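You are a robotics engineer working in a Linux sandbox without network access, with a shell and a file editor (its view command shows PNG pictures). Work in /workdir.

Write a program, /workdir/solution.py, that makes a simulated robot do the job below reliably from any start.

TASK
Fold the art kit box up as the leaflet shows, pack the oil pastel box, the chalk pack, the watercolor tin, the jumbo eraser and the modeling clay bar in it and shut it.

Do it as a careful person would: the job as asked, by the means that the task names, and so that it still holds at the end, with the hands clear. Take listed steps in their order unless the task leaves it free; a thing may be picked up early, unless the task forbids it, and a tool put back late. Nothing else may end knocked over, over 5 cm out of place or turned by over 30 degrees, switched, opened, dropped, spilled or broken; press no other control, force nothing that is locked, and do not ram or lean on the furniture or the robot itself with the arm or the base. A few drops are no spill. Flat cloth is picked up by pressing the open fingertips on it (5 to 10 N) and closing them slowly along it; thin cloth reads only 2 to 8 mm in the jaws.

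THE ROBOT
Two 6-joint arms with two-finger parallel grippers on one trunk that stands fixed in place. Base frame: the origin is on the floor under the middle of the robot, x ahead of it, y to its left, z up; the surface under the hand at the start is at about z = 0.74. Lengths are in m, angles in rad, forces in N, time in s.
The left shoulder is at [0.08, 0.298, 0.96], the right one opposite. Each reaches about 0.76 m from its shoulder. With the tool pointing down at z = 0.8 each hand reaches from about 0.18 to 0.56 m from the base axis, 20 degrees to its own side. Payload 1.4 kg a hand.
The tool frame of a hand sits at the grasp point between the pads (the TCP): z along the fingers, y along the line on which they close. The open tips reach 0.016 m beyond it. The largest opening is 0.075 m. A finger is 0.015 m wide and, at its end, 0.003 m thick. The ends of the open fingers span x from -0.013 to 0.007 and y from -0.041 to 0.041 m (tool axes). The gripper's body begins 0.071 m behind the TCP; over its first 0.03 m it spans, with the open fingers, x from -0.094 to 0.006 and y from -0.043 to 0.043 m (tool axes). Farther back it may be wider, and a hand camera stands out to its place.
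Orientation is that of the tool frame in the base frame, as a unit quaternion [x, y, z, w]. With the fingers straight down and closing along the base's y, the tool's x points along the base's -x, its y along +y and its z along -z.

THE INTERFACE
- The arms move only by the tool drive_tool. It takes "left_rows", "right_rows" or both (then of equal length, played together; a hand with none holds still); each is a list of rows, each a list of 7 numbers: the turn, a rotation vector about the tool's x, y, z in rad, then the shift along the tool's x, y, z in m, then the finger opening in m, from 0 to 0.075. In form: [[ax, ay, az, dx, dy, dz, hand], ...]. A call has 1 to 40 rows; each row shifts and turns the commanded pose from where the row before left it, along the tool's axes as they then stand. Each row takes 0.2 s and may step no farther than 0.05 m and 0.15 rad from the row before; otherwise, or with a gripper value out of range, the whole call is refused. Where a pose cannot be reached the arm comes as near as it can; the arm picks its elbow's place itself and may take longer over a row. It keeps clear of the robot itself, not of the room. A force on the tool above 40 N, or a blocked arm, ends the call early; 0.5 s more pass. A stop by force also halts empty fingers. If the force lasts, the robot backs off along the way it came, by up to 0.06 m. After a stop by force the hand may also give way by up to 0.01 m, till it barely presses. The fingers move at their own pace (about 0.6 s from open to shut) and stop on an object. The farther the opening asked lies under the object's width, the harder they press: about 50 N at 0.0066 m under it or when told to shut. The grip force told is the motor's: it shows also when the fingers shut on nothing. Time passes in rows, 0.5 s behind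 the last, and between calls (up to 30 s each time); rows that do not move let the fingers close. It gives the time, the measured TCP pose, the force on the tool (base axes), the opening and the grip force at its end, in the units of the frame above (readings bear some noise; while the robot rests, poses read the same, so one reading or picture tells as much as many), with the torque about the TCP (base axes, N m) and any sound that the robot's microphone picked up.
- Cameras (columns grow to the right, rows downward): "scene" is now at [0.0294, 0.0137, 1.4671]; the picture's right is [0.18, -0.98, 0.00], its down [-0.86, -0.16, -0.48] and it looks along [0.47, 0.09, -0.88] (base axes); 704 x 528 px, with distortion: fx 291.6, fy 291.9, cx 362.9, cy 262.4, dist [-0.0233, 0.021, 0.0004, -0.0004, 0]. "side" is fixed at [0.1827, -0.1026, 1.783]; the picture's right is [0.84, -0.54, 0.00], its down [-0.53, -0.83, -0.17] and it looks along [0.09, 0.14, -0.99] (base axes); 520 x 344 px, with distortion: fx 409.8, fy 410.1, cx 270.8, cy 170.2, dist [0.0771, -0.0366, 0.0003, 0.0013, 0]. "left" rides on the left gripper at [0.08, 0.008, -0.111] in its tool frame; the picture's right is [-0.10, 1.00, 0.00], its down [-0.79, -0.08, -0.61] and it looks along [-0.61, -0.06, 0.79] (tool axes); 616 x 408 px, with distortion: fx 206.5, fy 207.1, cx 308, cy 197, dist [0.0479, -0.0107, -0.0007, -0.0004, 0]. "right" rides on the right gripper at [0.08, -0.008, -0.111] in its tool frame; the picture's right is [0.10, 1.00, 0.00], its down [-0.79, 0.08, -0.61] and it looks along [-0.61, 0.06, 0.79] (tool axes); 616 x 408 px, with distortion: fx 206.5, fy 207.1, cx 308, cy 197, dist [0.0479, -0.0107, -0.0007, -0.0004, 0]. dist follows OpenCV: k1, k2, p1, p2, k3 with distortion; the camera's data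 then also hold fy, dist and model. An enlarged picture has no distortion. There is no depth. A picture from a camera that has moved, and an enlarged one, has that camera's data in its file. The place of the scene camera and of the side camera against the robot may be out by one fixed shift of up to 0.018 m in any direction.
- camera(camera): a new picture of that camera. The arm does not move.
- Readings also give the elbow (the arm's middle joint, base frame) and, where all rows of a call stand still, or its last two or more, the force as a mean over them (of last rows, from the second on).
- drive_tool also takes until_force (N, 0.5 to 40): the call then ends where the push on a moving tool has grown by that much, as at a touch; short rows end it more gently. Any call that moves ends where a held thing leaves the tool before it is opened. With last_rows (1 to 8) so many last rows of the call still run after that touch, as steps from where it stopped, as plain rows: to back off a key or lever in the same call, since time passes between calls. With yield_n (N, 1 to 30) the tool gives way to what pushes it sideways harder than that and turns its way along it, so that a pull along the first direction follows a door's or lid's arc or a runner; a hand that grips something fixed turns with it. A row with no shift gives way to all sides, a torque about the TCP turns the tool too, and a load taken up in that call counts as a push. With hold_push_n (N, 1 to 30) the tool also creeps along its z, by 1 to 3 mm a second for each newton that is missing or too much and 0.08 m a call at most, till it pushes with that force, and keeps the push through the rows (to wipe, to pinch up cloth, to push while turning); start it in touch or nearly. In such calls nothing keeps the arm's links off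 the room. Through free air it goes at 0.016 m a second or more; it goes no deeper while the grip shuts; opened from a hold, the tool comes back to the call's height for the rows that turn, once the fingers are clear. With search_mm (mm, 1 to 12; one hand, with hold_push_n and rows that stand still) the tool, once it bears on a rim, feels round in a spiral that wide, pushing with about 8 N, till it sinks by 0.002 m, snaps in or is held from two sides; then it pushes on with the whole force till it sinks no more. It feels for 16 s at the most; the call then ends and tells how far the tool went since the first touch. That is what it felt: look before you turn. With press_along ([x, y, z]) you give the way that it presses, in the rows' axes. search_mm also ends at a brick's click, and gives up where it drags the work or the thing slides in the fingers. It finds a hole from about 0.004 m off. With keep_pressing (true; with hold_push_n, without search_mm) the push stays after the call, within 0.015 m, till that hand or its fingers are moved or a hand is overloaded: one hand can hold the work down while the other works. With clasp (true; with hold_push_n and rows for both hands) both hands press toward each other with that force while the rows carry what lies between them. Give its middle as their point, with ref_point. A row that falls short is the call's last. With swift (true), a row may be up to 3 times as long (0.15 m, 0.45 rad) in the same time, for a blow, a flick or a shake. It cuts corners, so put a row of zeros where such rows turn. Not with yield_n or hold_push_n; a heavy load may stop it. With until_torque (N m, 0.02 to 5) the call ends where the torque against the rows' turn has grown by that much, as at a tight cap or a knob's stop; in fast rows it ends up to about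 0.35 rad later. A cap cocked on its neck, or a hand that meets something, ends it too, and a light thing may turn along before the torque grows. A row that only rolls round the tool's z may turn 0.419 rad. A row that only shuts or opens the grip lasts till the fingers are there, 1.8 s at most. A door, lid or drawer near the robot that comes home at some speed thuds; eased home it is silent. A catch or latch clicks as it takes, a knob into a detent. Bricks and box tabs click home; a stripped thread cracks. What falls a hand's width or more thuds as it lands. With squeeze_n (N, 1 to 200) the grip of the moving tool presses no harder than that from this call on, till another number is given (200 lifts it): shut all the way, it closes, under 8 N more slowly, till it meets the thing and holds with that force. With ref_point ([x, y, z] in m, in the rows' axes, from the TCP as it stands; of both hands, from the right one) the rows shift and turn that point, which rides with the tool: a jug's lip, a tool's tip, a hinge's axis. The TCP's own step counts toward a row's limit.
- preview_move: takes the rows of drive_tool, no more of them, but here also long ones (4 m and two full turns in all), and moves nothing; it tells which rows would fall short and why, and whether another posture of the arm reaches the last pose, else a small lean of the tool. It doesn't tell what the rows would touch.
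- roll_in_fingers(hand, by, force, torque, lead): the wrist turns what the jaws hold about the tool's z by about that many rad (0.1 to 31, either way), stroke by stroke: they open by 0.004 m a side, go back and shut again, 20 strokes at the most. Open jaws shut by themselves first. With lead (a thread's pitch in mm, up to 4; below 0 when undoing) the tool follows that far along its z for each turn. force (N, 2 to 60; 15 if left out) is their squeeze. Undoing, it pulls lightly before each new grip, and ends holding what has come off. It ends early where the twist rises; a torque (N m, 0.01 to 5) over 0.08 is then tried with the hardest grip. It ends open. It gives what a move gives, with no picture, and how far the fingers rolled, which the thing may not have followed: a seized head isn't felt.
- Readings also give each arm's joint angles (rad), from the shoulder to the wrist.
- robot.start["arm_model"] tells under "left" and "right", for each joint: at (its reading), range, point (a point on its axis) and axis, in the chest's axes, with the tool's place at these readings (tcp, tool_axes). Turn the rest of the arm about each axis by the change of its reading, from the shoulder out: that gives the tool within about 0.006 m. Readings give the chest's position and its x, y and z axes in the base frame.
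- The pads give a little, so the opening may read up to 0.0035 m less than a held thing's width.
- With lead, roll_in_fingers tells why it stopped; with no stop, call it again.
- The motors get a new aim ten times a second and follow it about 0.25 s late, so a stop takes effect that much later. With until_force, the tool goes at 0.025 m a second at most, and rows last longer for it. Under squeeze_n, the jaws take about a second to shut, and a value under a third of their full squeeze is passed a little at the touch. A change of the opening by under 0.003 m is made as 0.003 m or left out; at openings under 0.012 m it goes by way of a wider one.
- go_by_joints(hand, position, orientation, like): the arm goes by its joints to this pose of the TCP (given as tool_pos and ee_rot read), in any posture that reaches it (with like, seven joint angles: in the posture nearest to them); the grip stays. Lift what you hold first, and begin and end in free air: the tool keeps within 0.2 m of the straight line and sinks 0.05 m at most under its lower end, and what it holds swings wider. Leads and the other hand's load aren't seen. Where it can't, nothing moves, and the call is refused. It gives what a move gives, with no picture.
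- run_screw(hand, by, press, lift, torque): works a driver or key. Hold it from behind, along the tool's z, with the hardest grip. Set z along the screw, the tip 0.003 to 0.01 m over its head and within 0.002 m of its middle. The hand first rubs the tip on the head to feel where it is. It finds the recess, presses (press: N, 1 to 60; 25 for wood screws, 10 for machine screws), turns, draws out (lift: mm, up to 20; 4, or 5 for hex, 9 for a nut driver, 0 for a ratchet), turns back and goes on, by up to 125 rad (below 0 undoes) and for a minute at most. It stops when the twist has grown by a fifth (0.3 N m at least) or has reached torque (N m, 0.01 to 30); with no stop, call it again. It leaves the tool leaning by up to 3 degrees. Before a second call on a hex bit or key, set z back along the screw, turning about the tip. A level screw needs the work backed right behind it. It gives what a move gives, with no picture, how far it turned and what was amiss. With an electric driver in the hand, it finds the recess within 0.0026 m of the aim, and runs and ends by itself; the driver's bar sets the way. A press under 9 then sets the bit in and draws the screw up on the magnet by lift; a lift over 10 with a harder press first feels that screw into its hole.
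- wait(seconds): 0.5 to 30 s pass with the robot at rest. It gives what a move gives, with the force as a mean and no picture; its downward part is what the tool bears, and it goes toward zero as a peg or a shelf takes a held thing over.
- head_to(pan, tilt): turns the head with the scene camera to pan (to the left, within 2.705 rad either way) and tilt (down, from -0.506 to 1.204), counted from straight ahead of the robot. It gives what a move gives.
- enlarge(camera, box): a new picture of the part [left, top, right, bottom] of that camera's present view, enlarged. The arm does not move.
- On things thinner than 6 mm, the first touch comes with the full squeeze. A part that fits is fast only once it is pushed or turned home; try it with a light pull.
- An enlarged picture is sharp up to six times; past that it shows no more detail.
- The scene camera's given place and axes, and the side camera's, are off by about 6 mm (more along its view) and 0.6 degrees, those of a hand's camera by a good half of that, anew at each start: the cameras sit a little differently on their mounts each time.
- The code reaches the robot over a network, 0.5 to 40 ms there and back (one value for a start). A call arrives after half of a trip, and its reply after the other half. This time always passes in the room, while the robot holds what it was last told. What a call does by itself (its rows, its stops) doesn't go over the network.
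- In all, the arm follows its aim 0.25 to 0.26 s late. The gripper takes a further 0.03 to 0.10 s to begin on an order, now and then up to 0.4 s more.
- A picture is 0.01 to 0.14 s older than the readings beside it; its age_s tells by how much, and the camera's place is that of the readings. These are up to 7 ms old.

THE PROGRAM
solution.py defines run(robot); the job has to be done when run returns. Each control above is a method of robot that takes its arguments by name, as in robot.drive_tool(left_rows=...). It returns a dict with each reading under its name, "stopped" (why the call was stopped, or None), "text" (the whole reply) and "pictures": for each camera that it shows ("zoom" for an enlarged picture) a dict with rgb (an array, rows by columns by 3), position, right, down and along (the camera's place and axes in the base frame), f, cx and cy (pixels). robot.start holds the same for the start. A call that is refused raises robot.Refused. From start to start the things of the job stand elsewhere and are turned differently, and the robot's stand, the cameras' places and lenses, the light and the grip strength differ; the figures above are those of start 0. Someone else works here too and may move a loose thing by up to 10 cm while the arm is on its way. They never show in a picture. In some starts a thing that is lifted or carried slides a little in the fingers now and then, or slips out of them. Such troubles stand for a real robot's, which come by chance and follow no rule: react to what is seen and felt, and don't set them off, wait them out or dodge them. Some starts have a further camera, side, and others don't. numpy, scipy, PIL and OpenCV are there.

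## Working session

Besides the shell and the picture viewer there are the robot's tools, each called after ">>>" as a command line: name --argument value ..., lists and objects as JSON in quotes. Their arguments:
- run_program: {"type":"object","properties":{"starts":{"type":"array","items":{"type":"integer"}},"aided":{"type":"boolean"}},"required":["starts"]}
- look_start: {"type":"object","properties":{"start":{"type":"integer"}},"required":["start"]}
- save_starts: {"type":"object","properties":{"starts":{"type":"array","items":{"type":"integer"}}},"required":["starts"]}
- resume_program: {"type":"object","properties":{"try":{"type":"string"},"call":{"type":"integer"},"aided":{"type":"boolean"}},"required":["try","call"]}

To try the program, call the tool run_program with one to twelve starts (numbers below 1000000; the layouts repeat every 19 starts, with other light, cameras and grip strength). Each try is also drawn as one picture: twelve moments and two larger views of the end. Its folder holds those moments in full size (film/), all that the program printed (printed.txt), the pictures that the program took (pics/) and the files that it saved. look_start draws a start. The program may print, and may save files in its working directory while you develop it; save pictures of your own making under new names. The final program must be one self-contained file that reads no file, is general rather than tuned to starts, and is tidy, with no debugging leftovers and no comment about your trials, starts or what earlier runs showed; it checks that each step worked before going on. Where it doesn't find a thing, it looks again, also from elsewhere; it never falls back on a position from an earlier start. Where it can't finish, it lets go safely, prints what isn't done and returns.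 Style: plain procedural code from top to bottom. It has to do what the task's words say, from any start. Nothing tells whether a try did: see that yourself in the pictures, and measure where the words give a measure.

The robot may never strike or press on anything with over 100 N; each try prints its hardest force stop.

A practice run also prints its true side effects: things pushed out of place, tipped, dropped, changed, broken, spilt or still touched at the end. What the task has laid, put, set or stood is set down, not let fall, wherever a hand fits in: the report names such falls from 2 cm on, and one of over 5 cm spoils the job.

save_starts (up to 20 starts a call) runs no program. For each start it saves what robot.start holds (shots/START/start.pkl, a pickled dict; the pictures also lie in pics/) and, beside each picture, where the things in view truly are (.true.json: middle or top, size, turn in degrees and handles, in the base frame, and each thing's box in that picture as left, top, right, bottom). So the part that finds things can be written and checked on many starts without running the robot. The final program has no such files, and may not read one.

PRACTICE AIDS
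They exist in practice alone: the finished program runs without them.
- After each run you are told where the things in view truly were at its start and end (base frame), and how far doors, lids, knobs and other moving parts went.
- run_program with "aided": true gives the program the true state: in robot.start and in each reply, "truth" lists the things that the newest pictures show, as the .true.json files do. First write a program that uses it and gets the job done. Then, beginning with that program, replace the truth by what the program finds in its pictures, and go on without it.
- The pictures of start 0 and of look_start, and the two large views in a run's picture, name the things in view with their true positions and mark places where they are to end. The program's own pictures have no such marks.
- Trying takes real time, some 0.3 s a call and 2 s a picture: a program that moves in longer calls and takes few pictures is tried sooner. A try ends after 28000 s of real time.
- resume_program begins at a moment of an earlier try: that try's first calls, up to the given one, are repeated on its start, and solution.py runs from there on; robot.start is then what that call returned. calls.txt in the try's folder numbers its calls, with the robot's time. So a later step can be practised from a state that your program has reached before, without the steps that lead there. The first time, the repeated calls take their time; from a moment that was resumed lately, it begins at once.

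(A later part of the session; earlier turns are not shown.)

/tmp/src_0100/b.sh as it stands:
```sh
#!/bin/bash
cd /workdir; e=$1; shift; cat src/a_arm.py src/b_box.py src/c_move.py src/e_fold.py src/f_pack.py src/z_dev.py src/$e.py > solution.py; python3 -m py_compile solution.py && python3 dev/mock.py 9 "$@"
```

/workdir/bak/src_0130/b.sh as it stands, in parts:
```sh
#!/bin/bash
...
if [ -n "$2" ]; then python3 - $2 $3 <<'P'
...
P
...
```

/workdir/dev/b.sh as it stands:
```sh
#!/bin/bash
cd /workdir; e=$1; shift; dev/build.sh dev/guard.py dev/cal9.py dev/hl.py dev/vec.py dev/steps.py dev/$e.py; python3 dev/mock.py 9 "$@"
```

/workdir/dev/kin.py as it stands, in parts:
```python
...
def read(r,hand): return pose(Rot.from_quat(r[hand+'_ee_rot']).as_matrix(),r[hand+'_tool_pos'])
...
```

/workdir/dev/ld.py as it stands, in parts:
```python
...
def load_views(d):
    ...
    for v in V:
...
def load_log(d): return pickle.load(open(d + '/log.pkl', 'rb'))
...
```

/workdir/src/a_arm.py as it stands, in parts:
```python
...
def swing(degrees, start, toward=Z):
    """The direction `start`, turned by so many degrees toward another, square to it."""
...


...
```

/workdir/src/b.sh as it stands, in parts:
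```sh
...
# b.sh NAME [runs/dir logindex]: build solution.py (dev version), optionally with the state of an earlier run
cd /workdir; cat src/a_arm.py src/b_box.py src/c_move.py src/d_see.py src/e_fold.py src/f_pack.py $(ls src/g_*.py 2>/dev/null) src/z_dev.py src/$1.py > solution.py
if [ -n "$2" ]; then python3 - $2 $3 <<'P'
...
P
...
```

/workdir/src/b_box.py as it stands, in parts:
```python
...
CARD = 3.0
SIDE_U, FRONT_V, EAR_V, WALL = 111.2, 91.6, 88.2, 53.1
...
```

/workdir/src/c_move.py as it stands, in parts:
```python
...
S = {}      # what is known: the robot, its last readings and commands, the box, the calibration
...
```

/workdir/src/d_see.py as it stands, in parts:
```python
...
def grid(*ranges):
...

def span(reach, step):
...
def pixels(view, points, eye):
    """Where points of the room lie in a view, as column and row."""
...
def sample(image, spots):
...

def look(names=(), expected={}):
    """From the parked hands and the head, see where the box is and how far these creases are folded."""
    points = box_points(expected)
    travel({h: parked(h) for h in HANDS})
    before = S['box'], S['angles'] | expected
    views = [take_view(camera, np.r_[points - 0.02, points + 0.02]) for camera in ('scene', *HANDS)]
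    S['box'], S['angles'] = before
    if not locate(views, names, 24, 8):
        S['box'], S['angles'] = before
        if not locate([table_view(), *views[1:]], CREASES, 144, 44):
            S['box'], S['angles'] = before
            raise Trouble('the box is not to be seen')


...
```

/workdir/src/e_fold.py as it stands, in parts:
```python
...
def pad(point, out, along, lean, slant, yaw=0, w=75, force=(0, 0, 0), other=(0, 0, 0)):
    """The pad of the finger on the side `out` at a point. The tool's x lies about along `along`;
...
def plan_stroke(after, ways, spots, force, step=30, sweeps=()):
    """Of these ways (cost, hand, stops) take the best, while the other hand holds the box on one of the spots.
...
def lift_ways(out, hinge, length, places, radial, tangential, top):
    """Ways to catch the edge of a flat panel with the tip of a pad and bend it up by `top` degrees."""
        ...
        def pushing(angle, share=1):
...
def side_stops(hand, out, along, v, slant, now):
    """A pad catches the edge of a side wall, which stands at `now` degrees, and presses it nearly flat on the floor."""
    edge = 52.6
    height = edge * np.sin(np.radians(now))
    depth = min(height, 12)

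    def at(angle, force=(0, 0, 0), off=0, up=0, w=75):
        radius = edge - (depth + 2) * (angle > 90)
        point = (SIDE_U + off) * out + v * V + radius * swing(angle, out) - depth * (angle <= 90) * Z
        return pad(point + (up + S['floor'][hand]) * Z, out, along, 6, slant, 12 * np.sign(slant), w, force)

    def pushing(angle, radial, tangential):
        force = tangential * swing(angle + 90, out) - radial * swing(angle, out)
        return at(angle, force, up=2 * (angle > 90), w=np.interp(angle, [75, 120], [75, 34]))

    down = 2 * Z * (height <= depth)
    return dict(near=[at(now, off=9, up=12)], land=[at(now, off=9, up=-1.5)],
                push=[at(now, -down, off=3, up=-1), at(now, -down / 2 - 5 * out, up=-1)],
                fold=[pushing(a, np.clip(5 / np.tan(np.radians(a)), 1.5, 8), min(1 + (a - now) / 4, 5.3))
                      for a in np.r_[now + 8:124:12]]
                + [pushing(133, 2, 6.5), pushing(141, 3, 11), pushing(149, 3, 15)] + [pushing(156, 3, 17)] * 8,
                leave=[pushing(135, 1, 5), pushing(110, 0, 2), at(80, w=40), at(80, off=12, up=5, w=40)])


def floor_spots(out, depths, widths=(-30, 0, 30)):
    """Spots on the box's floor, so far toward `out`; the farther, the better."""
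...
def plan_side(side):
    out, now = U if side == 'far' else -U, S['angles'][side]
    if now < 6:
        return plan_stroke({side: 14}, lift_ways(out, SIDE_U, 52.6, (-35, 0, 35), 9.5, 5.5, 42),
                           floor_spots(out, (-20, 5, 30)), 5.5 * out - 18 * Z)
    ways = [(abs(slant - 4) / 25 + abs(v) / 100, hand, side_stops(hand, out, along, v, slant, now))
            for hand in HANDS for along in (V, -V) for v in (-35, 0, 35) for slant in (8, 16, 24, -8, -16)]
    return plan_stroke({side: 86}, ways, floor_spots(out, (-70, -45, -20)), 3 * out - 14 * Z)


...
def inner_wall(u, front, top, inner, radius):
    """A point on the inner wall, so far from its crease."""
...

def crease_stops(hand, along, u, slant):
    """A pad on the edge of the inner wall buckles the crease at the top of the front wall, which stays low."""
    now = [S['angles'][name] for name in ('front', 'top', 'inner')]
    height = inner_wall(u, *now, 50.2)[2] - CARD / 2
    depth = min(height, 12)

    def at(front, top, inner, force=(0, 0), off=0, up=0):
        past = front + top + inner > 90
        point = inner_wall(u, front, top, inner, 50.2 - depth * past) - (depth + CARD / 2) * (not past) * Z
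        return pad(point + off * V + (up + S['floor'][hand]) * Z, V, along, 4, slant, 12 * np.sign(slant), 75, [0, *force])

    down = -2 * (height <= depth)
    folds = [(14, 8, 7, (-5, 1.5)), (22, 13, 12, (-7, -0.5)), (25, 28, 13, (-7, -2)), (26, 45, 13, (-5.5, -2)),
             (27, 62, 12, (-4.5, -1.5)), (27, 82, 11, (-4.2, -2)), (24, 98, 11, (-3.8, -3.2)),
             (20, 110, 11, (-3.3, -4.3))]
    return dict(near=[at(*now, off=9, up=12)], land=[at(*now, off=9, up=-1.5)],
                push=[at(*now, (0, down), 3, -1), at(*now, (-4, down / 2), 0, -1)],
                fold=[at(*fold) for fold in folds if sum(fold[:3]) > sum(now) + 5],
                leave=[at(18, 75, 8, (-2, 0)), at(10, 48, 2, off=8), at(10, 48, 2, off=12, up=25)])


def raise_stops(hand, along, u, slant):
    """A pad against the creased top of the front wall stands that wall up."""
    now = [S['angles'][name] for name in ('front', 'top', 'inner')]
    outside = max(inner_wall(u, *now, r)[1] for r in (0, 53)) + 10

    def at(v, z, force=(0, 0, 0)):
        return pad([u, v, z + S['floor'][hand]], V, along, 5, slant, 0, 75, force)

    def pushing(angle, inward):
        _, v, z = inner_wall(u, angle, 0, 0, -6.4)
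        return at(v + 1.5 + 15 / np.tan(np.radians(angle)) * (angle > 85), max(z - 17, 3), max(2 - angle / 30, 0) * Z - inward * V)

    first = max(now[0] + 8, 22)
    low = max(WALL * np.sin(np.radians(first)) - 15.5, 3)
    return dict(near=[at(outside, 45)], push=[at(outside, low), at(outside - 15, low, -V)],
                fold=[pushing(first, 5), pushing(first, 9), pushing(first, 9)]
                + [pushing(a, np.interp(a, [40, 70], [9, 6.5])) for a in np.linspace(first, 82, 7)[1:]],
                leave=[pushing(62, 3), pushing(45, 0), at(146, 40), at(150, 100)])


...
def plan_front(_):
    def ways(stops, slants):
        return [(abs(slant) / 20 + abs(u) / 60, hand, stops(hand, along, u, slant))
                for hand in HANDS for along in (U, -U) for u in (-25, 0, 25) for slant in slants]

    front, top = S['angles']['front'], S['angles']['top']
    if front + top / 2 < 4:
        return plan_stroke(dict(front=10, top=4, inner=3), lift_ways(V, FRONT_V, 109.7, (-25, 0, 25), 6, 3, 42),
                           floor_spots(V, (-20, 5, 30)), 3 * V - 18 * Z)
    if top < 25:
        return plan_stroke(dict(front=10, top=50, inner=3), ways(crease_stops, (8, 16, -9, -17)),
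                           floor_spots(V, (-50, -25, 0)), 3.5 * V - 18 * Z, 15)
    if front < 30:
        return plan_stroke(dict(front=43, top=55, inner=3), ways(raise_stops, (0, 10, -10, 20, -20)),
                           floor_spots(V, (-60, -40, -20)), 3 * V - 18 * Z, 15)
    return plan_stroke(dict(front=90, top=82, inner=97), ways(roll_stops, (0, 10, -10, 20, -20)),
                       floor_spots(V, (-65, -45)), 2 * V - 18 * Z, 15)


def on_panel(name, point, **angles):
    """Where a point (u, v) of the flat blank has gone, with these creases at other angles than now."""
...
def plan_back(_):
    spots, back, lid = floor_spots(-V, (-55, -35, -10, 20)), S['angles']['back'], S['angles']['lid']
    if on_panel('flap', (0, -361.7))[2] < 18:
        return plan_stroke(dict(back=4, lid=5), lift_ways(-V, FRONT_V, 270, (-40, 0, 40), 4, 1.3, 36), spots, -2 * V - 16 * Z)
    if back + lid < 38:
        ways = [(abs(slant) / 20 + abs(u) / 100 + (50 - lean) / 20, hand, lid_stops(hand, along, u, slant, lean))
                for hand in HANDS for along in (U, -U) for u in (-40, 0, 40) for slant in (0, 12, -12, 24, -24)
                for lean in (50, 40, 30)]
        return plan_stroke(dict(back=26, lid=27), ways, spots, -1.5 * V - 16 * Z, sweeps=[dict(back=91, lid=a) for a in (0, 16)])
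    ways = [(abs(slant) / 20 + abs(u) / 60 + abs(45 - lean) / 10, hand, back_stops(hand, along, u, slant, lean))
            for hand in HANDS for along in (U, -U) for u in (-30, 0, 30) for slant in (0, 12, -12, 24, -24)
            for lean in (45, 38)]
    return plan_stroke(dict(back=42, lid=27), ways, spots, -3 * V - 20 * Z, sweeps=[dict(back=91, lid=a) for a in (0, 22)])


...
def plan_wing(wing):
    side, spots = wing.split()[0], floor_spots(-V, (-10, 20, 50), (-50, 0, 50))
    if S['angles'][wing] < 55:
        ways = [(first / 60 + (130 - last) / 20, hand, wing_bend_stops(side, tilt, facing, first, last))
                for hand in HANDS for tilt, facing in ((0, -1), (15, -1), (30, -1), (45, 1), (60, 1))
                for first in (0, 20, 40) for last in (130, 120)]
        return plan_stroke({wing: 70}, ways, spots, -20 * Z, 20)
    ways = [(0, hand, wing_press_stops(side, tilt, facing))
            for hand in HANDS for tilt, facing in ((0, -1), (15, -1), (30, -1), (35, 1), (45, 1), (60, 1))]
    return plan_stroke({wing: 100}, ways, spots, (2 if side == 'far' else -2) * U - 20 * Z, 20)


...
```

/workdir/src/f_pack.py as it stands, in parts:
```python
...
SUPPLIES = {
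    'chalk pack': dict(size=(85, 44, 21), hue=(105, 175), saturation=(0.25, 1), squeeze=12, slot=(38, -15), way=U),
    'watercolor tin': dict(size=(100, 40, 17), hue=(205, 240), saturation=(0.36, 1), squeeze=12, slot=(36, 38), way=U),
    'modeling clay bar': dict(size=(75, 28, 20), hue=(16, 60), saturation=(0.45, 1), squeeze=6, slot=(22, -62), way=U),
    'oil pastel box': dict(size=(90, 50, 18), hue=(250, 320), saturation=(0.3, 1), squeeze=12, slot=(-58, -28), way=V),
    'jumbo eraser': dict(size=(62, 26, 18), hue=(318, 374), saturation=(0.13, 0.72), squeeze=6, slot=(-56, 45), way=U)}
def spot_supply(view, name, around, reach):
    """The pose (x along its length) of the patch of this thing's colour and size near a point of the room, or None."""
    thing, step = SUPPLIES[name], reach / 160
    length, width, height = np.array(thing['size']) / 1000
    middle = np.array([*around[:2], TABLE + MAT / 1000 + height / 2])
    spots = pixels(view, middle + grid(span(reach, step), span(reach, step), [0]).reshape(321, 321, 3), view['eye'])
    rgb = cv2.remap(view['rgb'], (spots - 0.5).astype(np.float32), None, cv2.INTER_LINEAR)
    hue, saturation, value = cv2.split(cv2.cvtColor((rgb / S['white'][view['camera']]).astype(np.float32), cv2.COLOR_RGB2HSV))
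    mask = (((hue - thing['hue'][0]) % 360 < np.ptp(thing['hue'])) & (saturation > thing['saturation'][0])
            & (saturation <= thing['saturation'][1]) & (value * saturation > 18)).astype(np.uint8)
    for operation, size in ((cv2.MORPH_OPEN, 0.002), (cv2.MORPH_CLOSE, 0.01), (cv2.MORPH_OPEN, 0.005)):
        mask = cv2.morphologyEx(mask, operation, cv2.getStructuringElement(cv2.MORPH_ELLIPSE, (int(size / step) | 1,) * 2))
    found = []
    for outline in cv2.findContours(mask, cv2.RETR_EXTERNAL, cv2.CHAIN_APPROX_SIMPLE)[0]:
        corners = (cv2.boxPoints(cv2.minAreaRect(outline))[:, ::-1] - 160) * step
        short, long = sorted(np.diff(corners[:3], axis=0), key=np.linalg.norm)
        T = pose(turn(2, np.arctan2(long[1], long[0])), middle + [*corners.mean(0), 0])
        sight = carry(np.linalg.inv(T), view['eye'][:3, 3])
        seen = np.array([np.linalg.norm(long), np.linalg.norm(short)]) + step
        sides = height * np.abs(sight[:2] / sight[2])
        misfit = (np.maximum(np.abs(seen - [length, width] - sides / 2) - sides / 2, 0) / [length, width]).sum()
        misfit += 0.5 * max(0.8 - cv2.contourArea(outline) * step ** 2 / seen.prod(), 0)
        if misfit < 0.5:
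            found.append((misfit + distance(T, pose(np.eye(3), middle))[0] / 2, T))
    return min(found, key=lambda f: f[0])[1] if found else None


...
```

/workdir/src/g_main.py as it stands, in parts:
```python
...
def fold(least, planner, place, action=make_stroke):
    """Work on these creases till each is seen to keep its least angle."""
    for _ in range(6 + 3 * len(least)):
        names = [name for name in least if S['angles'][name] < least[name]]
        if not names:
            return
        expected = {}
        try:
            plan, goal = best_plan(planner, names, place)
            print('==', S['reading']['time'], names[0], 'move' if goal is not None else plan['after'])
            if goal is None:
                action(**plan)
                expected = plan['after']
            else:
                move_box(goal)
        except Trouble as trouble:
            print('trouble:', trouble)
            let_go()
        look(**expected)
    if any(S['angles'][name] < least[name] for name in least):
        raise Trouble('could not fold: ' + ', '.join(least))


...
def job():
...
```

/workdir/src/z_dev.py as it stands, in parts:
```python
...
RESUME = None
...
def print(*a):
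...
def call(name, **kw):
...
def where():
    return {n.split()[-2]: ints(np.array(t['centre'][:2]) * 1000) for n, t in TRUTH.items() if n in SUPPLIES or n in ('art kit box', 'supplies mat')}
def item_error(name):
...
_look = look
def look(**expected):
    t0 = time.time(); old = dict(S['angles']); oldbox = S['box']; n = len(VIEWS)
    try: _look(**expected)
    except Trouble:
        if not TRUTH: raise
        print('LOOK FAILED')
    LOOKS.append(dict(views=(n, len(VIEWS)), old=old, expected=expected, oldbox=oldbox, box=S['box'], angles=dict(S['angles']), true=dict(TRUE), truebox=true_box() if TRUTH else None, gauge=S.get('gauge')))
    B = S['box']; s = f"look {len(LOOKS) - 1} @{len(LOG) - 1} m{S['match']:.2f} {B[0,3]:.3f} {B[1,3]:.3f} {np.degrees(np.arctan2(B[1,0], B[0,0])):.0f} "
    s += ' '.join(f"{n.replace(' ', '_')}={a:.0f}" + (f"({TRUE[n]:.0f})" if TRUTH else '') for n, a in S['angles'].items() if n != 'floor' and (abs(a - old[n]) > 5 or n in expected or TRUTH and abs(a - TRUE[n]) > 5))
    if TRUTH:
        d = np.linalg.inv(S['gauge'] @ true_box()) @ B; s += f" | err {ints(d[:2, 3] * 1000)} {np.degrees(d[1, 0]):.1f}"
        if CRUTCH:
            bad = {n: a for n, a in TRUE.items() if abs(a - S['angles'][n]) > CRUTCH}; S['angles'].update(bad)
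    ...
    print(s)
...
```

```bash
cd /workdir; cp -r src bak/src_0200; cat dev/ld.py dev/looks.py dev/at.py dev/o.sh; grep -vE "^plan" runs/083_start9/out.txt | tail -42 | cut -c1-220
```

```text
# load the src files with a start-9 calibration, for offline planning
import sys, numpy as np
exec(''.join(open(f'/workdir/src/{n}.py').read() for n in ('a_arm', 'b_box', 'c_move', 'd_see', 'e_fold', 'f_pack', 'g_main')))
np.set_printoptions(precision=2, suppress=True, linewidth=200)
def ints(a): return '[' + ' '.join(f'{x:.0f}' for x in a) + ']'
S['offset'] = {h: np.zeros(6) for h in HANDS}
S['sag'] = {h: np.radians([0, 0.1, 0.1, 0.5, 0, 0]) for h in HANDS}
S['packed'] = set(); S['supplies'] = {}; S['leaflet'] = pose(np.eye(3), [0.9, 0, 0.74]); S['leaflet width'] = 0.4
S['floor'] = {'left': 0, 'right': 0}
def place(x, y, a): S['box'] = pose(turn(2, np.radians(a)), [x, y, 0.74])
DONE = {'far': 90, 'near': 90, 'far front': 90, 'near front': 90, 'far back': 83, 'near back': 83, 'front': 90, 'top': 82, 'inner': 98}
S['angles'] = {n: 0 for n in PANELS} | DONE
import pickle, time, copy, glob
def load_views(d):
    V = pickle.load(open(d + '/views.pkl', 'rb'))
    for v in V:
        v['rgb'] = cv2.imdecode(v['png'], 1); v['light'] = np.log(v['rgb'].mean(2, dtype=np.float32) + 20)
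    return V
def load_log(d): return pickle.load(open(d + '/log.pkl', 'rb'))
def drawn(v, box, row, eye, w=None):
    fr = frames_for(row); seen = np.flatnonzero(rim_in_sight(box, fr, eye, np.arange(len(RIM)))); sp, ways = rim_pixels(v, box, fr, eye, seen)
    c = contrast(v, sp, ways, 2); ok = in_picture(v, sp); im = cv2.resize(v['rgb'], None, fx=2, fy=2, interpolation=cv2.INTER_CUBIC)
    for p, k in zip(sp[ok], c[ok]): cv2.circle(im, (int(p[0] * 2), int(p[1] * 2)), 2, (0, 255, 0) if k > 0.3 else (255, 0, 0), -1)
    return im
sys.path.insert(0, '/workdir/dev'); from viz import montage
"""replay the looks of some runs offline"""
exec(open('/workdir/dev/ld.py').read())
for d in sys.argv[1:]:
    L=load_log(d); W=load_views(d); K=pickle.load(open(d+'/looks.pkl','rb')); S.update(L[-1]['S']); print(d)
    for i,k in enumerate(K):
        e=dict(k['expected']); 
        for s in ('far','near'):
            if e.get(s)==86: e|={s+' front':-28,s+' back':-28}
        S['box']=k['oldbox']; S['angles']=k['old']|e; names=k.get('names') or list(e)
        t=time.time(); ok=locate(W[k['views'][0]:k['views'][0]+3],names,24,8); T=k['true']
        d_=np.linalg.inv(k['gauge']@k['truebox'])@S['box']
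        print(i,f"m{S['match']:.2f} {time.time()-t:.1f}s",' '.join(f"{n.replace(' ','_')}={a:.0f}({T[n]:.0f})" for n,a in S['angles'].items() if n!='floor' and (n in e or abs(a-T[n])>5)),'err',ints(d_[:2,3]*1000),round(np.degrees(d_[1,0]),1))
"""call number in calls.txt for a log index"""
import sys, pickle
d=sys.argv[1]; L=pickle.load(open(d+'/log.pkl','rb')); C=[l.split() for l in open(d+'/calls.txt') if l[0].isdigit() or l.strip()[0].isdigit()]
C=[c for c in C if c[-1]!='preview_move']; off=len(C)-len(L)
for i in sys.argv[2:]: print('log',i,L[int(i)]['name'],L[int(i)]['r'].get('time'),'-> call',C[int(i)+off])
#!/bin/bash
cd /workdir; d=$(ls -dt runs/*|head -1); echo $d; cut -c1-${1:-230} $d/out.txt
153 push |l [-1 199 -1] e[-1 -1 -1] F[-0 -4 -0] w75 |r [0 -48 3] e[0 2 1] F[-0 4 -18] w0 |box [-1 -4 1] -7 0 front=5
154 fold |l [-0 105 46] e[-0 -1 -5] F[-0 -3 -3] w75 |r [0 -49 3] e[0 1 1] F[-0 4 -18] w0 |box [-1 -4 1] -7 0 far=79 far_front=86 near_front=86 front=76 top=4 inner=3
156 off |l [-0 186 72] e[-0 2 -2] F[0 -0 -0] w75 |r [-2 -49 10] e[-2 1 -3] F[0 -0 0] w0 |box [-1 -4 1] -7 0 near=79 far_front=82 near_front=80 front=36 top=1 inner=1
look 9 @160 m0.97 0.395 -0.120 -6 front=34(36) top=6(1) inner=-2(1) | err [1 -1] -0.6
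== 375.0 inner {'front': 10, 'top': 50, 'inner': 3}
164 push |l [-0 176 56] e[-0 -4 4] F[1 -4 -2] w75 |r [-0 -49 3] e[-0 1 1] F[-0 4 -18] w0 |box [-1 -3 1] -7 0 front=39
165 fold |l [3 104 44] e[3 -4 -6] F[-0 -3 -3] w75 |r [-0 -49 3] e[-0 1 1] F[-0 4 -18] w0 |box [-1 -3 1] -7 0 far_front=86 near_front=86 front=78 top=3
167 off |l [-0 185 72] e[-0 0 -0] F[0 -0 -1] w75 |r [-4 -51 10] e[-4 -1 -3] F[0 -0 1] w0 |box [-1 -3 1] -7 0 far_front=82 near_front=80 front=38 top=1
look 10 @171 m0.97 0.395 -0.120 -6 front=34(38) top=14(1) inner=-3(1) | err [1 -1] -0.7 CRUTCH
== 398.1 inner {'front': 10, 'top': 50, 'inner': 3}
175 push |l [0 171 50] e[0 -12 2] F[0 -2 -1] w75 |r [-1 -49 3] e[-1 1 1] F[-0 4 -18] w0 |box [0 -4 1] -7 0 front=41
176 fold |l [2 102 44] e[2 -6 -6] F[-0 -2 -3] w75 |r [-1 -49 3] e[-1 1 1] F[-0 4 -18] w0 |box [0 -4 1] -7 0 far=78 far_front=87 near_front=87 front=79 top=3
178 off |l [-0 185 70] e[-0 1 -2] F[0 -0 0] w75 |r [-3 -50 10] e[-3 -0 -2] F[0 -0 1] w0 |box [0 -4 1] -7 0 far_front=82 near_front=80 front=40 top=1
look 11 @182 m0.94 0.395 -0.120 -6 front=38(40) top=7(1) inner=-1(1) | err [0 -1] -0.6
== 421.2 inner {'front': 10, 'top': 50, 'inner': 3}
186 push |l [-1 164 65] e[-1 -9 4] F[1 -3 -2] w75 |r [-2 -50 3] e[-2 0 1] F[-0 4 -18] w0 |box [-0 -3 1] -7 0 front=47
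187 fold |l [2 101 46] e[2 -7 -4] F[-0 -2 -3] w75 |r [-1 -50 3] e[-1 0 1] F[-0 4 -18] w0 |box [-0 -3 1] -7 0 near=78 far_front=87 near_front=87 front=81
189 off |l [-0 187 70] e[-0 3 -2] F[0 -0 0] w75 |r [-3 -51 11] e[-3 -1 -2] F[0 0 1] w0 |box [-0 -3 1] -7 0 far_front=82 near_front=80 front=42
look 12 @193 m0.94 0.395 -0.120 -6 front=41(42) top=6(1) inner=-1(1) far_back=102(83) near_front=88(80) | err [0 -1] -0.6 CRUTCH
== 443.6 inner {'front': 10, 'top': 50, 'inner': 3}
197 push |l [4 158 68] e[4 -13 5] F[0 -3 -3] w75 |r [-1 -49 3] e[-1 1 1] F[-0 4 -17] w0 |box [0 -4 1] -7 0 front=50
198 fold |l [1 102 42] e[1 -6 -8] F[-0 -2 -2] w75 |r [-1 -49 3] e[-1 1 1] F[-0 4 -17] w0 |box [0 -4 1] -7 0 far_front=87 near_front=87 front=79 top=3
200 off |l [-0 186 70] e[-0 2 -2] F[0 -0 0] w75 |r [-4 -51 10] e[-4 -1 -3] F[1 0 1] w0 |box [0 -4 1] -7 0 far_front=82 near_front=80 front=42 top=1
look 13 @204 m0.93 0.395 -0.120 -6 front=41(42) top=6(1) inner=-1(1) near_front=88(80) | err [1 -1] -0.6
== 466.3 inner {'front': 10, 'top': 50, 'inner': 3}
208 push |l [2 158 66] e[2 -13 3] F[1 -2 -2] w75 |r [-2 -49 3] e[-2 1 1] F[-0 4 -17] w0 |box [-1 -3 1] -7 0 front=51
209 fold |l [3 102 44] e[3 -6 -5] F[-0 -2 -3] w75 |r [-2 -49 3] e[-2 1 1] F[-0 4 -17] w0 |box [-1 -3 1] -7 0 far_front=87 near_front=87 front=80 top=2
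211 off |l [0 185 70] e[0 1 -1] F[0 0 -1] w75 |r [-4 -51 8] e[-4 -1 -4] F[1 -0 2] w0 |box [-1 -3 1] -7 0 far_front=82 near_front=80 front=43
look 14 @215 m0.92 0.395 -0.120 -6 front=41(43) top=6(1) inner=-1(1) near_front=88(80) | err [1 -1] -0.6
== 488.8 inner {'front': 10, 'top': 50, 'inner': 3}
219 push |l [3 156 66] e[3 -15 3] F[0 -2 -2] w75 |r [-1 -51 3] e[-1 -1 1] F[-0 4 -17] w0 |box [-1 -3 1] -7 0 front=52
220 fold |l [3 101 41] e[3 -6 -8] F[0 -3 -4] w75 |r [-1 -51 3] e[-1 -1 1] F[-0 4 -17] w0 |box [-1 -3 1] -7 0 far_front=87 near_front=87 front=80
222 off |l [1 185 70] e[1 1 -2] F[0 -0 -0] w75 |r [-2 -51 9] e[-2 -1 -3] F[0 -0 1] w0 |box [-1 -3 1] -7 0 far_front=82 near_front=80 front=43
look 15 @226 m0.94 0.395 -0.120 -6 front=42(43) top=6(1) inner=-1(1) near_front=88(80) near_back=79(84) | err [1 -1] -0.7
== 511.3 inner {'front': 10, 'top': 50, 'inner': 3}
230 push |l [-0 158 64] e[-0 -12 -0] F[0 -2 -0] w75 |r [-1 -51 3] e[-1 -1 1] F[-0 4 -17] w0 |box [-1 -3 1] -7 0 front=51
231 fold |l [2 101 41] e[2 -6 -9] F[-0 -2 -3] w75 |r [-1 -51 3] e[-1 -1 1] F[-0 4 -17] w0 |box [-1 -3 1] -7 0 far_front=87 near_front=87 front=80
233 off |l [2 184 69] e[2 -0 -3] F[0 -0 -1] w75 |r [-2 -52 9] e[-2 -2 -4] F[0 -0 1] w0 |box [-1 -3 1] -7 0 far_front=82 near_front=80 front=44
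look 16 @237 m0.95 0.395 -0.120 -6 front=42(44) top=6(1) inner=-1(1) near_front=88(80) near_back=79(84) | err [1 -1] -0.6
TROUBLE 237 could not fold: inner
end t 534.2
box 0.394 -0.123 -7 far=78 near=77 far_front=82 near_front=80 far_back=83 near_back=84 front=44 top=1 inner=1 {'kit': '[394 -123]', 'pastel': '[494 243]', 'chalk': '[416 239]', 'watercolor': '[347 213]', 'jumbo': '[281 2
```

```bash
cd /workdir/src; python3 - <<'P'
import re
s=open('e_fold.py').read()
a=s.index('def crease_stops'); b=s.index('def raise_stops')
s=s[:a]+'''def crease_stops(hand, along, u, slant):
    """The jaws slip over the inner wall; one fingertip holds the front wall down while they bend its top crease."""
    _, v, z = inner_wall(u, *[S['angles'][name] for name in ('front', 'top', 'inner')], 50.2) - FRONT_V * V
    now, length = np.degrees(np.arctan2(z, v)), np.hypot(v, z)

    def edge(angle, depth, lean, w, radial=0, tangential=0, off=0):
        angle = max(angle, now)
        point = u * U + (FRONT_V + off) * V + length * swing(angle, V) - depth * swing(lean, Z, V)
        force = tangential * swing(angle + 90, V) - radial * swing(angle, V)
        return pad(point + S['floor'][hand] * Z, V, along, lean, slant, 0, w, force)

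    def wall(angle, radius, lean, w, down=0, up=0):
        point = u * U + FRONT_V * V + radius * swing(angle, V) + (CARD + up + S['floor'][hand]) * Z
        return pad(point, -V, along, -lean, slant, 0, w, -down * Z)

    return dict(near=[edge(0, -2, 6, 60, off=10)], land=[edge(0, 12, 6, 60, off=10)],
                push=[edge(0, 12, 6, 60, off=3), edge(0, 12, 6, 60, 4)],
                fold=[edge(24, 12, 14, 60, 4, 2.5), edge(38, 16, 30, 55, 2, 2.8), edge(44, 36, 30, 42, 1, 2.8),
                      wall(42, 40, 25, 30), wall(28, 41, 16, 28, 5), wall(14, 42, 8, 26, 7), wall(0, 43, 0, 22, 8),
                      wall(0, 48, 0, 11, 8)] + [wall(0, 53, 0, 0, 8)] * 3 + [wall(0, 53, -20, 0, 8)] * 8,
                leave=[wall(0, 53, 0, 0, 5), wall(0, 48, 4, 25, 2), wall(0, 42, 8, 55, up=8), wall(0, 42, 8, 55, up=85)])


'''+s[b:]
s=s.replace('''    if front + top / 2 < 4:
        return plan_stroke(dict(front=10, top=4, inner=3), lift_ways(V, FRONT_V, 109.7, (-25, 0, 25), 6, 3, 42),
                           floor_spots(V, (-20, 5, 30)), 3 * V - 18 * Z)
    if top < 25:
        return plan_stroke(dict(front=10, top=50, inner=3), ways(crease_stops, (8, 16, -9, -17)),
                           floor_spots(V, (-50, -25, 0)), 3.5 * V - 18 * Z, 15)''','''    if on_panel('inner', (0, 201))[2] < 13:
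        return plan_stroke(dict(front=10, top=4, inner=3), lift_ways(V, FRONT_V, 109.7, (-25, 0, 25), 9, 3, 44),
                           floor_spots(V, (-20, 5, 30)), 5 * V - 18 * Z)
    if top < 30:
        return plan_stroke(dict(front=10, top=54, inner=3), ways(crease_stops, (0, 8, -8, 16, -16)),
                           floor_spots(V, (-50, -25, 0)), 2 * V - 16 * Z, 15)''')
s=s.replace("[pushing(156, 3, 17)] * 8","[pushing(156, 3, 17)] * 35")
s=s.replace("return plan_stroke({side: 86}, ways,","return plan_stroke({side: 86, side + ' front': -28, side + ' back': -28}, ways,")
s=s.replace("(-40, 0, 40), 4, 1.3, 36)","(-40, 0, 40), 5, 1.3, 36)")
s=s.replace("return plan_stroke({wing: 70}, ways,","return plan_stroke({wing: 70, 'back': S['angles']['back']}, ways,")
s=s.replace("return plan_stroke({wing: 100}, ways,","return plan_stroke({wing: 100, 'back': S['angles']['back']}, ways,")
open('e_fold.py','w').write(s)

s=open('g_main.py').read()
s=s.replace('''        expected = {}
        try:''','''        moved, expected = (), {}
        try:''').replace('''                action(**plan)
''','''                moved = list(plan['after'])
                action(**plan)
''').replace("look(**expected)","look(moved, expected)")
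open('g_main.py','w').write(s)
s=open('z_dev.py').read()
s=s.replace("def look(**expected):","def look(names=(), expected={}):").replace("_look(**expected)","_look(names, expected)").replace("old=old, expected=expected,","old=old, names=names, expected=expected,")
open('z_dev.py','w').write(s)
P
cd /workdir; cat > /tmp/t1.py <<'P'
exec(open('/workdir/dev/ld.py').read())
for d in ('runs/083_start9','runs/083_start24'):
    L=load_log(d); W=load_views(d); S.update(L[-1]['S'])
    v=[w for w in W if w['camera']=='scene']
    # the supplies view: 4th scene view
    for w in v[:5]: print(w['log'], w['rgb'].shape)
    w=v[3]; T={t['name']:t for t in L[w['log']]['r']['truth']}
    for n in list(SUPPLIES)+['supplies mat']:
        if n not in T: continue
        c=np.array(T[n]['centre']); c[2]=0.762 if n in SUPPLIES else 0.745
        P=c+grid(span(0.01,0.002),span(0.01,0.002),[0]) if n in SUPPLIES else c+grid(span(0.2,0.005),span(0.08,0.005),[0])
        sp=pixels(w,P,w['eye']); rgb=np.stack([sample(ch.astype(float),sp) for ch in w['rgb'].transpose(2,0,1)],1)/S['white']['scene']
        h=cv2.cvtColor(rgb[None].astype(np.float32),cv2.COLOR_RGB2HSV)[0]
        if n not in SUPPLIES: h=h[h[:,2]<np.percentile(h[:,2],50)]
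        print(n,np.percentile(np.c_[h,h[:,1]*h[:,2]],[10,50,90],axis=0).T.round(2).tolist())
P
python3 /tmp/t1.py; grep -nE "^look|^==" runs/083_start9/out.txt | sed -n 14,22p | cut -c1-200
```

```text
4 (525, 704, 3)
5 (525, 704, 3)
46 (525, 704, 3)
47 (525, 704, 3)
59 (525, 704, 3)
chalk pack [[138.53, 170.51, 195.51], [0.16, 0.42, 0.84], [90.55, 141.72, 238.98], [32.87, 50.27, 104.91]]
watercolor tin [[192.59, 215.72, 221.34], [0.21, 0.37, 0.85], [124.26, 194.76, 270.89], [54.69, 68.11, 124.38]]
modeling clay bar [[31.23, 33.48, 42.91], [0.1, 0.53, 0.92], [168.53, 188.53, 229.44], [18.73, 94.07, 170.88]]
oil pastel box [[194.28, 241.23, 271.94], [0.1, 0.35, 0.83], [43.94, 105.42, 227.21], [13.31, 28.37, 81.46]]
jumbo eraser [[236.05, 291.59, 340.16], [0.09, 0.13, 0.29], [167.78, 203.28, 236.49], [16.86, 24.7, 56.5]]
supplies mat [[141.93, 218.88, 265.56], [0.15, 0.35, 0.81], [3.72, 32.81, 49.56], [1.14, 10.28, 19.93]]
4 (525, 704, 3)
5 (525, 704, 3)
46 (525, 704, 3)
47 (525, 704, 3)
59 (525, 704, 3)
chalk pack [[122.31, 172.92, 195.08], [0.14, 0.22, 0.7], [134.83, 184.25, 256.32], [32.48, 43.1, 114.92]]
watercolor tin [[177.78, 216.32, 221.34], [0.2, 0.29, 0.65], [154.07, 221.62, 270.0], [51.57, 66.27, 110.92]]
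modeling clay bar [[27.32, 30.09, 34.61], [0.07, 0.4, 0.69], [190.06, 207.13, 231.68], [15.43, 67.34, 142.15]]
oil pastel box [[192.29, 250.65, 270.73], [0.07, 0.16, 0.59], [74.9, 157.57, 236.91], [14.18, 23.67, 58.7]]
jumbo eraser [[238.16, 289.24, 331.37], [0.08, 0.14, 0.27], [50.07, 209.97, 243.59], [11.97, 23.95, 53.65]]
supplies mat [[182.22, 220.65, 270.7], [0.13, 0.28, 0.75], [10.64, 42.64, 63.76], [2.33, 11.81, 23.15]]
47:look 6 @127 m0.98 0.395 -0.119 -6 far_front=99(82) near_front=65(80) | err [1 0] -0.5 CRUTCH
48:== 295.2 far back {'far back': 83}
53:look 7 @137 m0.98 0.394 -0.119 -6 far_back=83(83) near_front=68(80) | err [0 0] -0.6 CRUTCH
54:== 325.0 inner {'front': 10, 'top': 4, 'inner': 3}
60:look 8 @149 m0.98 0.395 -0.119 -6 front=0(7) top=9(-0) inner=1(-0) | err [1 -0] -0.7
61:== 351.0 inner {'front': 10, 'top': 50, 'inner': 3}
66:look 9 @160 m0.97 0.395 -0.120 -6 front=34(36) top=6(1) inner=-2(1) | err [1 -1] -0.6
67:== 375.0 inner {'front': 10, 'top': 50, 'inner': 3}
72:look 10 @171 m0.97 0.395 -0.120 -6 front=34(38) top=14(1) inner=-3(1) | err [1 -1] -0.7 CRUTCH
```

```bash
cd /workdir/src; python3 - <<'P'
s=open('f_pack.py').read()
old=s[s.index("    mask = (((hue - thing"):s.index("        corners = (cv2.boxPoints")]
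new='''    coloured = ((hue - thing['hue'][0]) % 360 < np.ptp(thing['hue'])) & (saturation > thing['saturation'][0])
    outlines, found = [], []
    for least in (18, 27, 40):
        mask = (coloured & (saturation <= thing['saturation'][1]) & (value * saturation > least)).astype(np.uint8)
        for operation, size in ((cv2.MORPH_OPEN, 0.002), (cv2.MORPH_CLOSE, 0.01), (cv2.MORPH_OPEN, 0.005)):
            mask = cv2.morphologyEx(mask, operation, cv2.getStructuringElement(cv2.MORPH_ELLIPSE, (int(size / step) | 1,) * 2))
        outlines += cv2.findContours(mask, cv2.RETR_EXTERNAL, cv2.CHAIN_APPROX_SIMPLE)[0]
    for outline in outlines:
'''
s=s.replace(old,new)
open('f_pack.py','w').write(s)
P
cat > x8.py <<'P'
CRUTCH = 12
def main():
    if RESUME: look(('front', 'back'))
    job()
    call('wait', seconds=30); look(('back',))
P
cd /workdir; src/b.sh x8 runs/083_start9 149; grep -E "^(look|==|calib|found)" runs/083_start24/out.txt | cut -c1-200 | tail -22
```

```text
log 149 enlarge None -> call ['245', '351.1', 's', 'enlarge']
== 310.3 near front {'near front': 83}
look 7 @133 m0.96 0.407 -0.146 -7 far_front=107(83) near=78(81) near_front=71(83) | err [-0 1] -0.4 CRUTCH
== 334.1 far back {'far back': 83}
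look 8 @143 m0.97 0.407 -0.146 -7 far_front=95(83) far_back=83(83) near_front=71(83) | err [1 1] -0.5
== 358.8 inner {'front': 10, 'top': 4, 'inner': 3}
look 9 @155 m0.97 0.407 -0.146 -7 front=-0(1) top=-0(-0) inner=-2(-1) far_front=95(83) near_front=44(83) | err [1 1] -0.4 CRUTCH
== 384.0 inner {'front': 10, 'top': 4, 'inner': 3}
look 10 @167 m0.97 0.407 -0.147 -7 front=-0(1) top=-0(-1) inner=-2(-0) far_front=99(83) near_front=37(83) | err [0 1] -0.5 CRUTCH
== 409.4 inner {'front': 10, 'top': 4, 'inner': 3}
look 11 @179 m0.97 0.407 -0.147 -7 front=-0(2) top=-0(-1) inner=-0(-1) far_front=95(83) near_front=66(83) | err [1 1] -0.5 CRUTCH
== 434.9 inner {'front': 10, 'top': 4, 'inner': 3}
look 12 @191 m0.98 0.408 -0.147 -7 front=9(12) top=6(1) inner=-2(1) far_front=99(83) | err [1 0] -0.5 CRUTCH
== 460.3 inner {'front': 10, 'top': 50, 'inner': 3}
look 13 @202 m0.96 0.407 -0.147 -7 front=35(37) top=8(1) inner=0(1) far_front=96(83) near_back=82(87) | err [1 0] -0.5 CRUTCH
== 485.7 inner {'front': 10, 'top': 50, 'inner': 3}
look 14 @213 m0.95 0.407 -0.147 -7 front=38(39) top=6(1) inner=-1(1) near_back=82(87) | err [0 1] -0.5
== 510.1 inner {'front': 10, 'top': 50, 'inner': 3}
look 15 @224 m0.94 0.407 -0.146 -7 front=39(41) top=7(1) inner=-1(1) far_front=100(83) near_back=81(87) | err [1 1] -0.5 CRUTCH
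== 534.6 inner {'front': 10, 'top': 50, 'inner': 3}
look 16 @235 m0.95 0.408 -0.147 -7 front=40(42) top=7(1) inner=-1(1) far_front=104(83) near_back=80(87) | err [1 1] -0.5 CRUTCH
== 559.2 inner {'front': 10, 'top': 50, 'inner': 3}
look 17 @246 m0.94 0.408 -0.147 -7 front=40(43) top=8(1) inner=0(1) far_front=100(83) near_back=79(87) | err [1 0] -0.5 CRUTCH
```

>>> resume_program --try "083_start9" --call 245 --aided true

```text
start 9: the program ran to its end; ended at 610 s after 178 calls; force stops 0; side effects: none; picture: runs/084_start9/film.png
truly, at the start (base frame, m): art kit box middle [0.394, -0.123, 0.741], turned 172.0 degrees; oil pastel box middle [0.494, 0.243, 0.754], turned -76.0 degrees; art kit box inside top [0.394, -0.125, 0.743], turned 172.0 degrees; chalk pack middle [0.416, 0.239, 0.755], turned -80.0 degrees; watercolor tin middle [0.347, 0.213, 0.753], turned -76.0 degrees; jumbo eraser middle [0.281, 0.212, 0.754], turned -80.0 degrees; modeling clay bar middle [0.227, 0.188, 0.755], turned -76.0 degrees; art kit box right side middle [0.257, -0.105, 0.741], turned to 0.0 degrees (shut 90.0, open 0.0); art kit box right front ear middle [0.273, 0.012, 0.741], turned to -0.0 degrees (shut 90.0, open 0.0); art kit box front wall middle [0.41, -0.006, 0.741], turned to -0.0 degrees (shut 90.0, open 0.0); art kit box wall top middle [0.414, 0.024, 0.741], turned to -0.0 degrees (shut 90.0, open 0.0); supplies mat middle [0.366, 0.223, 0.742], turned -78.0 degrees; art kit box right back ear middle [0.242, -0.221, 0.741], turned to 0.0 degrees (shut 90.0, open 0.0); art kit box inner wall middle [0.418, 0.053, 0.741], turned to -0.0 degrees (shut 90.0, open 0.0); art kit box back wall middle [0.378, -0.24, 0.741], turned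 to -0.0 degrees (shut 90.0, open 0.0); art kit box left front ear middle [0.546, -0.025, 0.741], turned to -0.0 degrees (shut 90.0, open 0.0)
truly, at the end (base frame, m): art kit box middle [0.394, -0.123, 0.741], turned 173.0 degrees; oil pastel box middle [0.494, 0.243, 0.754], turned -76.0 degrees; art kit box inside top [0.394, -0.125, 0.743], turned 173.0 degrees; chalk pack middle [0.416, 0.239, 0.755], turned -80.0 degrees; watercolor tin middle [0.347, 0.213, 0.753], turned -76.0 degrees; jumbo eraser middle [0.281, 0.212, 0.754], turned -80.0 degrees; modeling clay bar middle [0.227, 0.188, 0.755], turned -76.0 degrees; art kit box lid flap middle [0.352, -0.46, 0.742], turned to 0.0 degrees (shut 90.0, open 0.0); supplies mat middle [0.366, 0.223, 0.742], turned -78.0 degrees; art kit box lid middle [0.366, -0.353, 0.742], turned to -0.1 degrees (shut 90.0, open 0.0); art kit box right lid wing middle [0.238, -0.34, 0.742], turned to 0.0 degrees (shut 90.0, open 0.0); art kit box left lid wing middle [0.492, -0.372, 0.742], turned to 0.2 degrees (shut 90.0, open 0.0); art kit box inner wall middle [0.413, 0.026, 0.779], turned to 50.0 degrees (shut 90.0, open 0.0); art kit box back wall middle [0.38, -0.241, 0.742], turned to 0.0 degrees (shut 90.0, open 0.0); art kit box right back ear middle [0.297, -0.203, 0.772], turned to 84.1 degrees (shut 90.0, open 0.0); art kit box wall top middle [0.413, 0.023, 0.751], turned to 30.8 degrees (shut 90.0, open 0.0)
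truly, parts that move: art kit box right side turns from 90 (shut) to 0 (open) degrees: 0 at the start, 0 to 159.6 on the way, 80.5 at the end; art kit box right front ear turns from 90 (shut) to 0 (open) degrees: -0 at the start, -72.5 to 156.3 on the way, 80.2 at the end; art kit box front wall turns from 90 (shut) to 0 (open) degrees: -0 at the start, -0.1 to 47 on the way, 7.4 at the end; art kit box wall top turns from 90 (shut) to 0 (open) degrees: -0 at the start, -0.4 to 59.9 on the way, 30.8 at the end; art kit box right back ear turns from 90 (shut) to 0 (open) degrees: 0 at the start, -72.5 to 161.5 on the way, 84.1 at the end; art kit box inner wall turns from 90 (shut) to 0 (open) degrees: -0 at the start, -0.3 to 93.3 on the way, 50 at the end; art kit box back wall turns from 90 (shut) to 0 (open) degrees: -0 at the start, -0 to 0.1 on the way, 0 at the end; art kit box left front ear turns from 90 (shut) to 0 (open) degrees: -0 at the start, -40.1 to 157.4 on the way, 81.5 at the end
```

```bash
cd /workdir; cut -c1-260 runs/084_start9/out.txt | head -50
```

```text
look 0 @4 m0.98 0.396 -0.119 -6 front=1(7) top=8(-0) | err [1 -0] -0.7
== 352.2 inner {'front': 10, 'top': 4, 'inner': 3}
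plan 0.61 left [7 174 17] [[-0.97, -0.21, -0.14], [0.16, -0.07, -0.98]] [ 0. 30.  3.] [[-0.94, 0.32, 0.09], [0.0, 0.28, -0.96]]
8 feel |l [-2 209 -1] e[-2 -1 -1] F[-0 0 -4] w75 |box [-1 -4 1] -7 0 
9 push |l [-4 199 -1] e[-4 -2 0] F[1 -9 -3] w75 |r [-1 31 4] e[-1 1 2] F[-0 5 -17] w0 |box [-1 -4 1] -7 0 
10 fold |l [-2 148 77] e[-2 -23 2] F[0 -6 -4] w75 |r [-1 31 4] e[-1 1 2] F[-0 5 -18] w0 |box [-1 -4 1] -7 0 front=47 top=12 inner=11
12 off |l [-4 204 35] e[-4 1 -5] F[0 0 2] w75 |r [-1 29 10] e[-1 -1 -2] F[0 0 -0] w0 |box [-1 -4 1] -7 0 front=19 top=1 inner=1
look 1 @16 m0.97 0.395 -0.120 -6 front=19(19) top=0(1) inner=2(1) | err [1 -1] -0.6
== 378.9 inner {'front': 10, 'top': 54, 'inner': 3}
plan 0.89 left [-0 175 44] [[-0.99, -0.0, -0.14], [0.14, -0.1, -0.98]] [  0. -25.   3.] [[-0.94, 0.33, 0.11], [-0.07, 0.12, -0.99]]
20 push |l [-2 192 26] e[-2 -1 -1] F[0 -3 -1] w60 |r [1 -24 4] e[1 1 1] F[-0 2 -16] w0 |box [-1 -4 1] -7 0 
21 fold |l [2 147 4] e[2 3 0] F[-0 -0 -8] w2 |r [1 -25 4] e[1 0 1] F[-0 2 -16] w0 |box [-1 -5 1] -7 0 front=-0 top=16 inner=93
23 off |l [3 136 87] e[3 3 -1] F[0 -1 -1] w55 |r [-2 -25 9] e[-2 -0 -3] F[0 -0 1] w0 |box [-1 -5 1] -7 0 front=8 top=3 inner=49
look 2 @27 m0.97 0.395 -0.120 -6 front=3(8) top=51(3) inner=3(49) | err [1 0] -0.7 CRUTCH
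== 408.1 inner {'front': 10, 'top': 54, 'inner': 3}
plan 0.88 left [-0 160 51] [[-0.99, -0.0, -0.14], [0.14, -0.1, -0.98]] [  0. -25.   3.] [[-0.94, 0.33, 0.11], [-0.07, 0.12, -0.99]]
31 push |l [1 166 33] e[1 -13 -2] F[0 -2 -2] w60 |r [0 -23 4] e[0 2 1] F[-0 2 -15] w0 |box [0 -3 1] -7 0 front=10 top=4 inner=53
32 fold |l [-8 149 4] e[-8 4 1] F[1 -0 -10] w2 |r [0 -23 4] e[0 2 1] F[-0 2 -15] w0 |box [0 -3 1] -7 0 front=-0 top=21 inner=90
34 off |l [-1 133 89] e[-1 -1 1] F[0 -0 -1] w55 |r [-2 -24 10] e[-2 1 -2] F[0 -0 1] w0 |box [0 -3 1] -7 0 front=7 top=8 inner=50
look 3 @38 m0.97 0.395 -0.120 -6 front=3(7) top=58(8) inner=1(50) | err [1 -1] -0.7 CRUTCH
== 437.1 inner {'front': 10, 'top': 54, 'inner': 3}
plan 0.88 left [-0 156 54] [[-0.99, -0.0, -0.14], [0.14, -0.1, -0.98]] [  0. -25.   3.] [[-0.94, 0.33, 0.11], [-0.07, 0.12, -0.99]]
42 push |l [1 162 34] e[1 -13 -2] F[0 -2 -2] w60 |r [-1 -23 4] e[-1 2 1] F[0 2 -15] w0 |box [0 -4 1] -7 0 front=10 inner=53
43 fold |l [-8 146 4] e[-8 2 1] F[1 0 -8] w3 |r [-1 -23 4] e[-1 2 1] F[0 2 -15] w0 |box [0 -4 1] -7 0 front=-0 top=28 inner=83
45 off |l [-2 136 86] e[-2 3 -3] F[0 -0 0] w55 |r [-3 -23 9] e[-3 2 -3] F[1 -0 1] w0 |box [0 -4 1] -7 0 front=7 top=9 inner=50
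look 4 @49 m0.97 0.395 -0.120 -6 front=3(7) top=59(9) inner=1(50) | err [1 -1] -0.7 CRUTCH
== 465.9 inner {'front': 10, 'top': 54, 'inner': 3}
plan 0.88 left [-0 155 55] [[-0.99, -0.0, -0.14], [0.14, -0.1, -0.98]] [  0. -25.   3.] [[-0.94, 0.33, 0.11], [-0.07, 0.12, -0.99]]
53 push |l [-0 160 36] e[-0 -13 -2] F[0 -2 -2] w60 |r [-2 -22 3] e[-2 3 1] F[0 2 -14] w0 |box [0 -4 1] -7 0 front=10 top=12 inner=52
54 fold |l [-9 146 4] e[-9 1 1] F[1 0 -10] w3 |r [-2 -22 3] e[-2 3 1] F[0 2 -14] w0 |box [0 -4 1] -7 0 front=-0 top=38 inner=75
56 off |l [3 132 87] e[3 -1 -1] F[0 -1 -2] w55 |r [-5 -24 8] e[-5 1 -5] F[1 -1 3] w0 |box [0 -4 1] -7 0 front=7 top=16 inner=50
look 5 @60 m0.97 0.395 -0.120 -6 front=4(7) top=62(16) inner=4(50) | err [1 -1] -0.7 CRUTCH
== 494.8 inner {'front': 10, 'top': 54, 'inner': 3}
plan 0.88 left [-0 148 60] [[-0.99, -0.0, -0.14], [0.14, -0.1, -0.98]] [  0. -25.   3.] [[-0.94, 0.33, 0.11], [-0.07, 0.12, -0.99]]
64 push |l [-0 154 40] e[-0 -12 -3] F[0 -2 -3] w60 |r [-3 -22 3] e[-3 3 1] F[0 1 -14] w0 |box [0 -4 1] -7 0 front=10 top=18 inner=53
65 fold |l [-8 146 4] e[-8 1 1] F[1 0 -11] w3 |r [-3 -22 3] e[-3 3 1] F[0 1 -14] w0 |box [0 -4 1] -7 0 front=-0 top=47 inner=66
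67 off |l [0 135 86] e[0 2 -3] F[0 -1 -0] w55 |r [-5 -23 9] e[-5 2 -3] F[1 -1 3] w0 |box [0 -4 1] -7 0 front=7 top=22 inner=50
look 6 @71 m0.96 0.395 -0.119 -6 front=5(7) top=64(22) inner=7(50) | err [0 -0] -0.7 CRUTCH
== 523.5 inner {'front': 10, 'top': 54, 'inner': 3}
plan 0.88 left [-0 142 63] [[-0.99, -0.0, -0.14], [0.14, -0.1, -0.98]] [  0. -25.   3.] [[-0.94, 0.33, 0.11], [-0.07, 0.12, -0.99]]
75 push |l [-1 150 42] e[-1 -10 -4] F[1 -2 -3] w60 |r [-3 -21 3] e[-3 4 1] F[0 1 -13] w0 |box [0 -4 1] -7 0 front=8 top=24 inner=55
76 fold |l [-7 145 5] e[-7 0 2] F[1 0 -11] w3 |r [-3 -21 3] e[-3 4 1] F[0 1 -13] w0 |box [0 -4 1] -7 0 front=-0 top=53 inner=61
78 off |l [1 135 86] e[1 1 -2] F[0 -1 -0] w55 |r [-6 -22 8] e[-6 3 -4] F[1 -1 4] w0 |box [0 -4 1] -7 0 front=7 top=26 inner=50
look 7 @82 m0.89 0.395 -0.120 -6 front=2(7) top=91(26) inner=96(50) | err [1 -1] -0.7 CRUTCH
== 552.3 inner {'front': 10, 'top': 54, 'inner': 3}
plan 0.88 left [-0 141 61] [[-0.99, -0.0, -0.14], [0.14, -0.1, -0.98]] [  0. -25.   3.] [[-0.94, 0.33, 0.11], [-0.07, 0.12, -0.99]]
86 push |l [-0 150 40] e[-0 -10 -4] F[0 -2 -2] w60 |r [-4 -21 4] e[-4 4 1] F[1 1 -13] w0 |box [0 -4 1] -7 0 inner=53
87 fold |l [-7 146 4] e[-7 1 1] F[1 0 -10] w4 |r [-4 -21 3] e[-4 4 1] F[1 1 -13] w0 |box [0 -4 1] -7 0 front=-0 top=56 inner=57
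89 off |l [1 135 87] e[1 1 -1] F[0 -1 -2] w55 |r [-7 -22 8] e[-7 3 -4] F[1 -1 5] w0 |box [0 -4 1] -7 0 front=7 top=28 inner=50
look 8 @93 m0.83 0.395 -0.120 -6 front=21(7) top=59(28) inner=1(50) | err [1 -1] -0.6 CRUTCH
```

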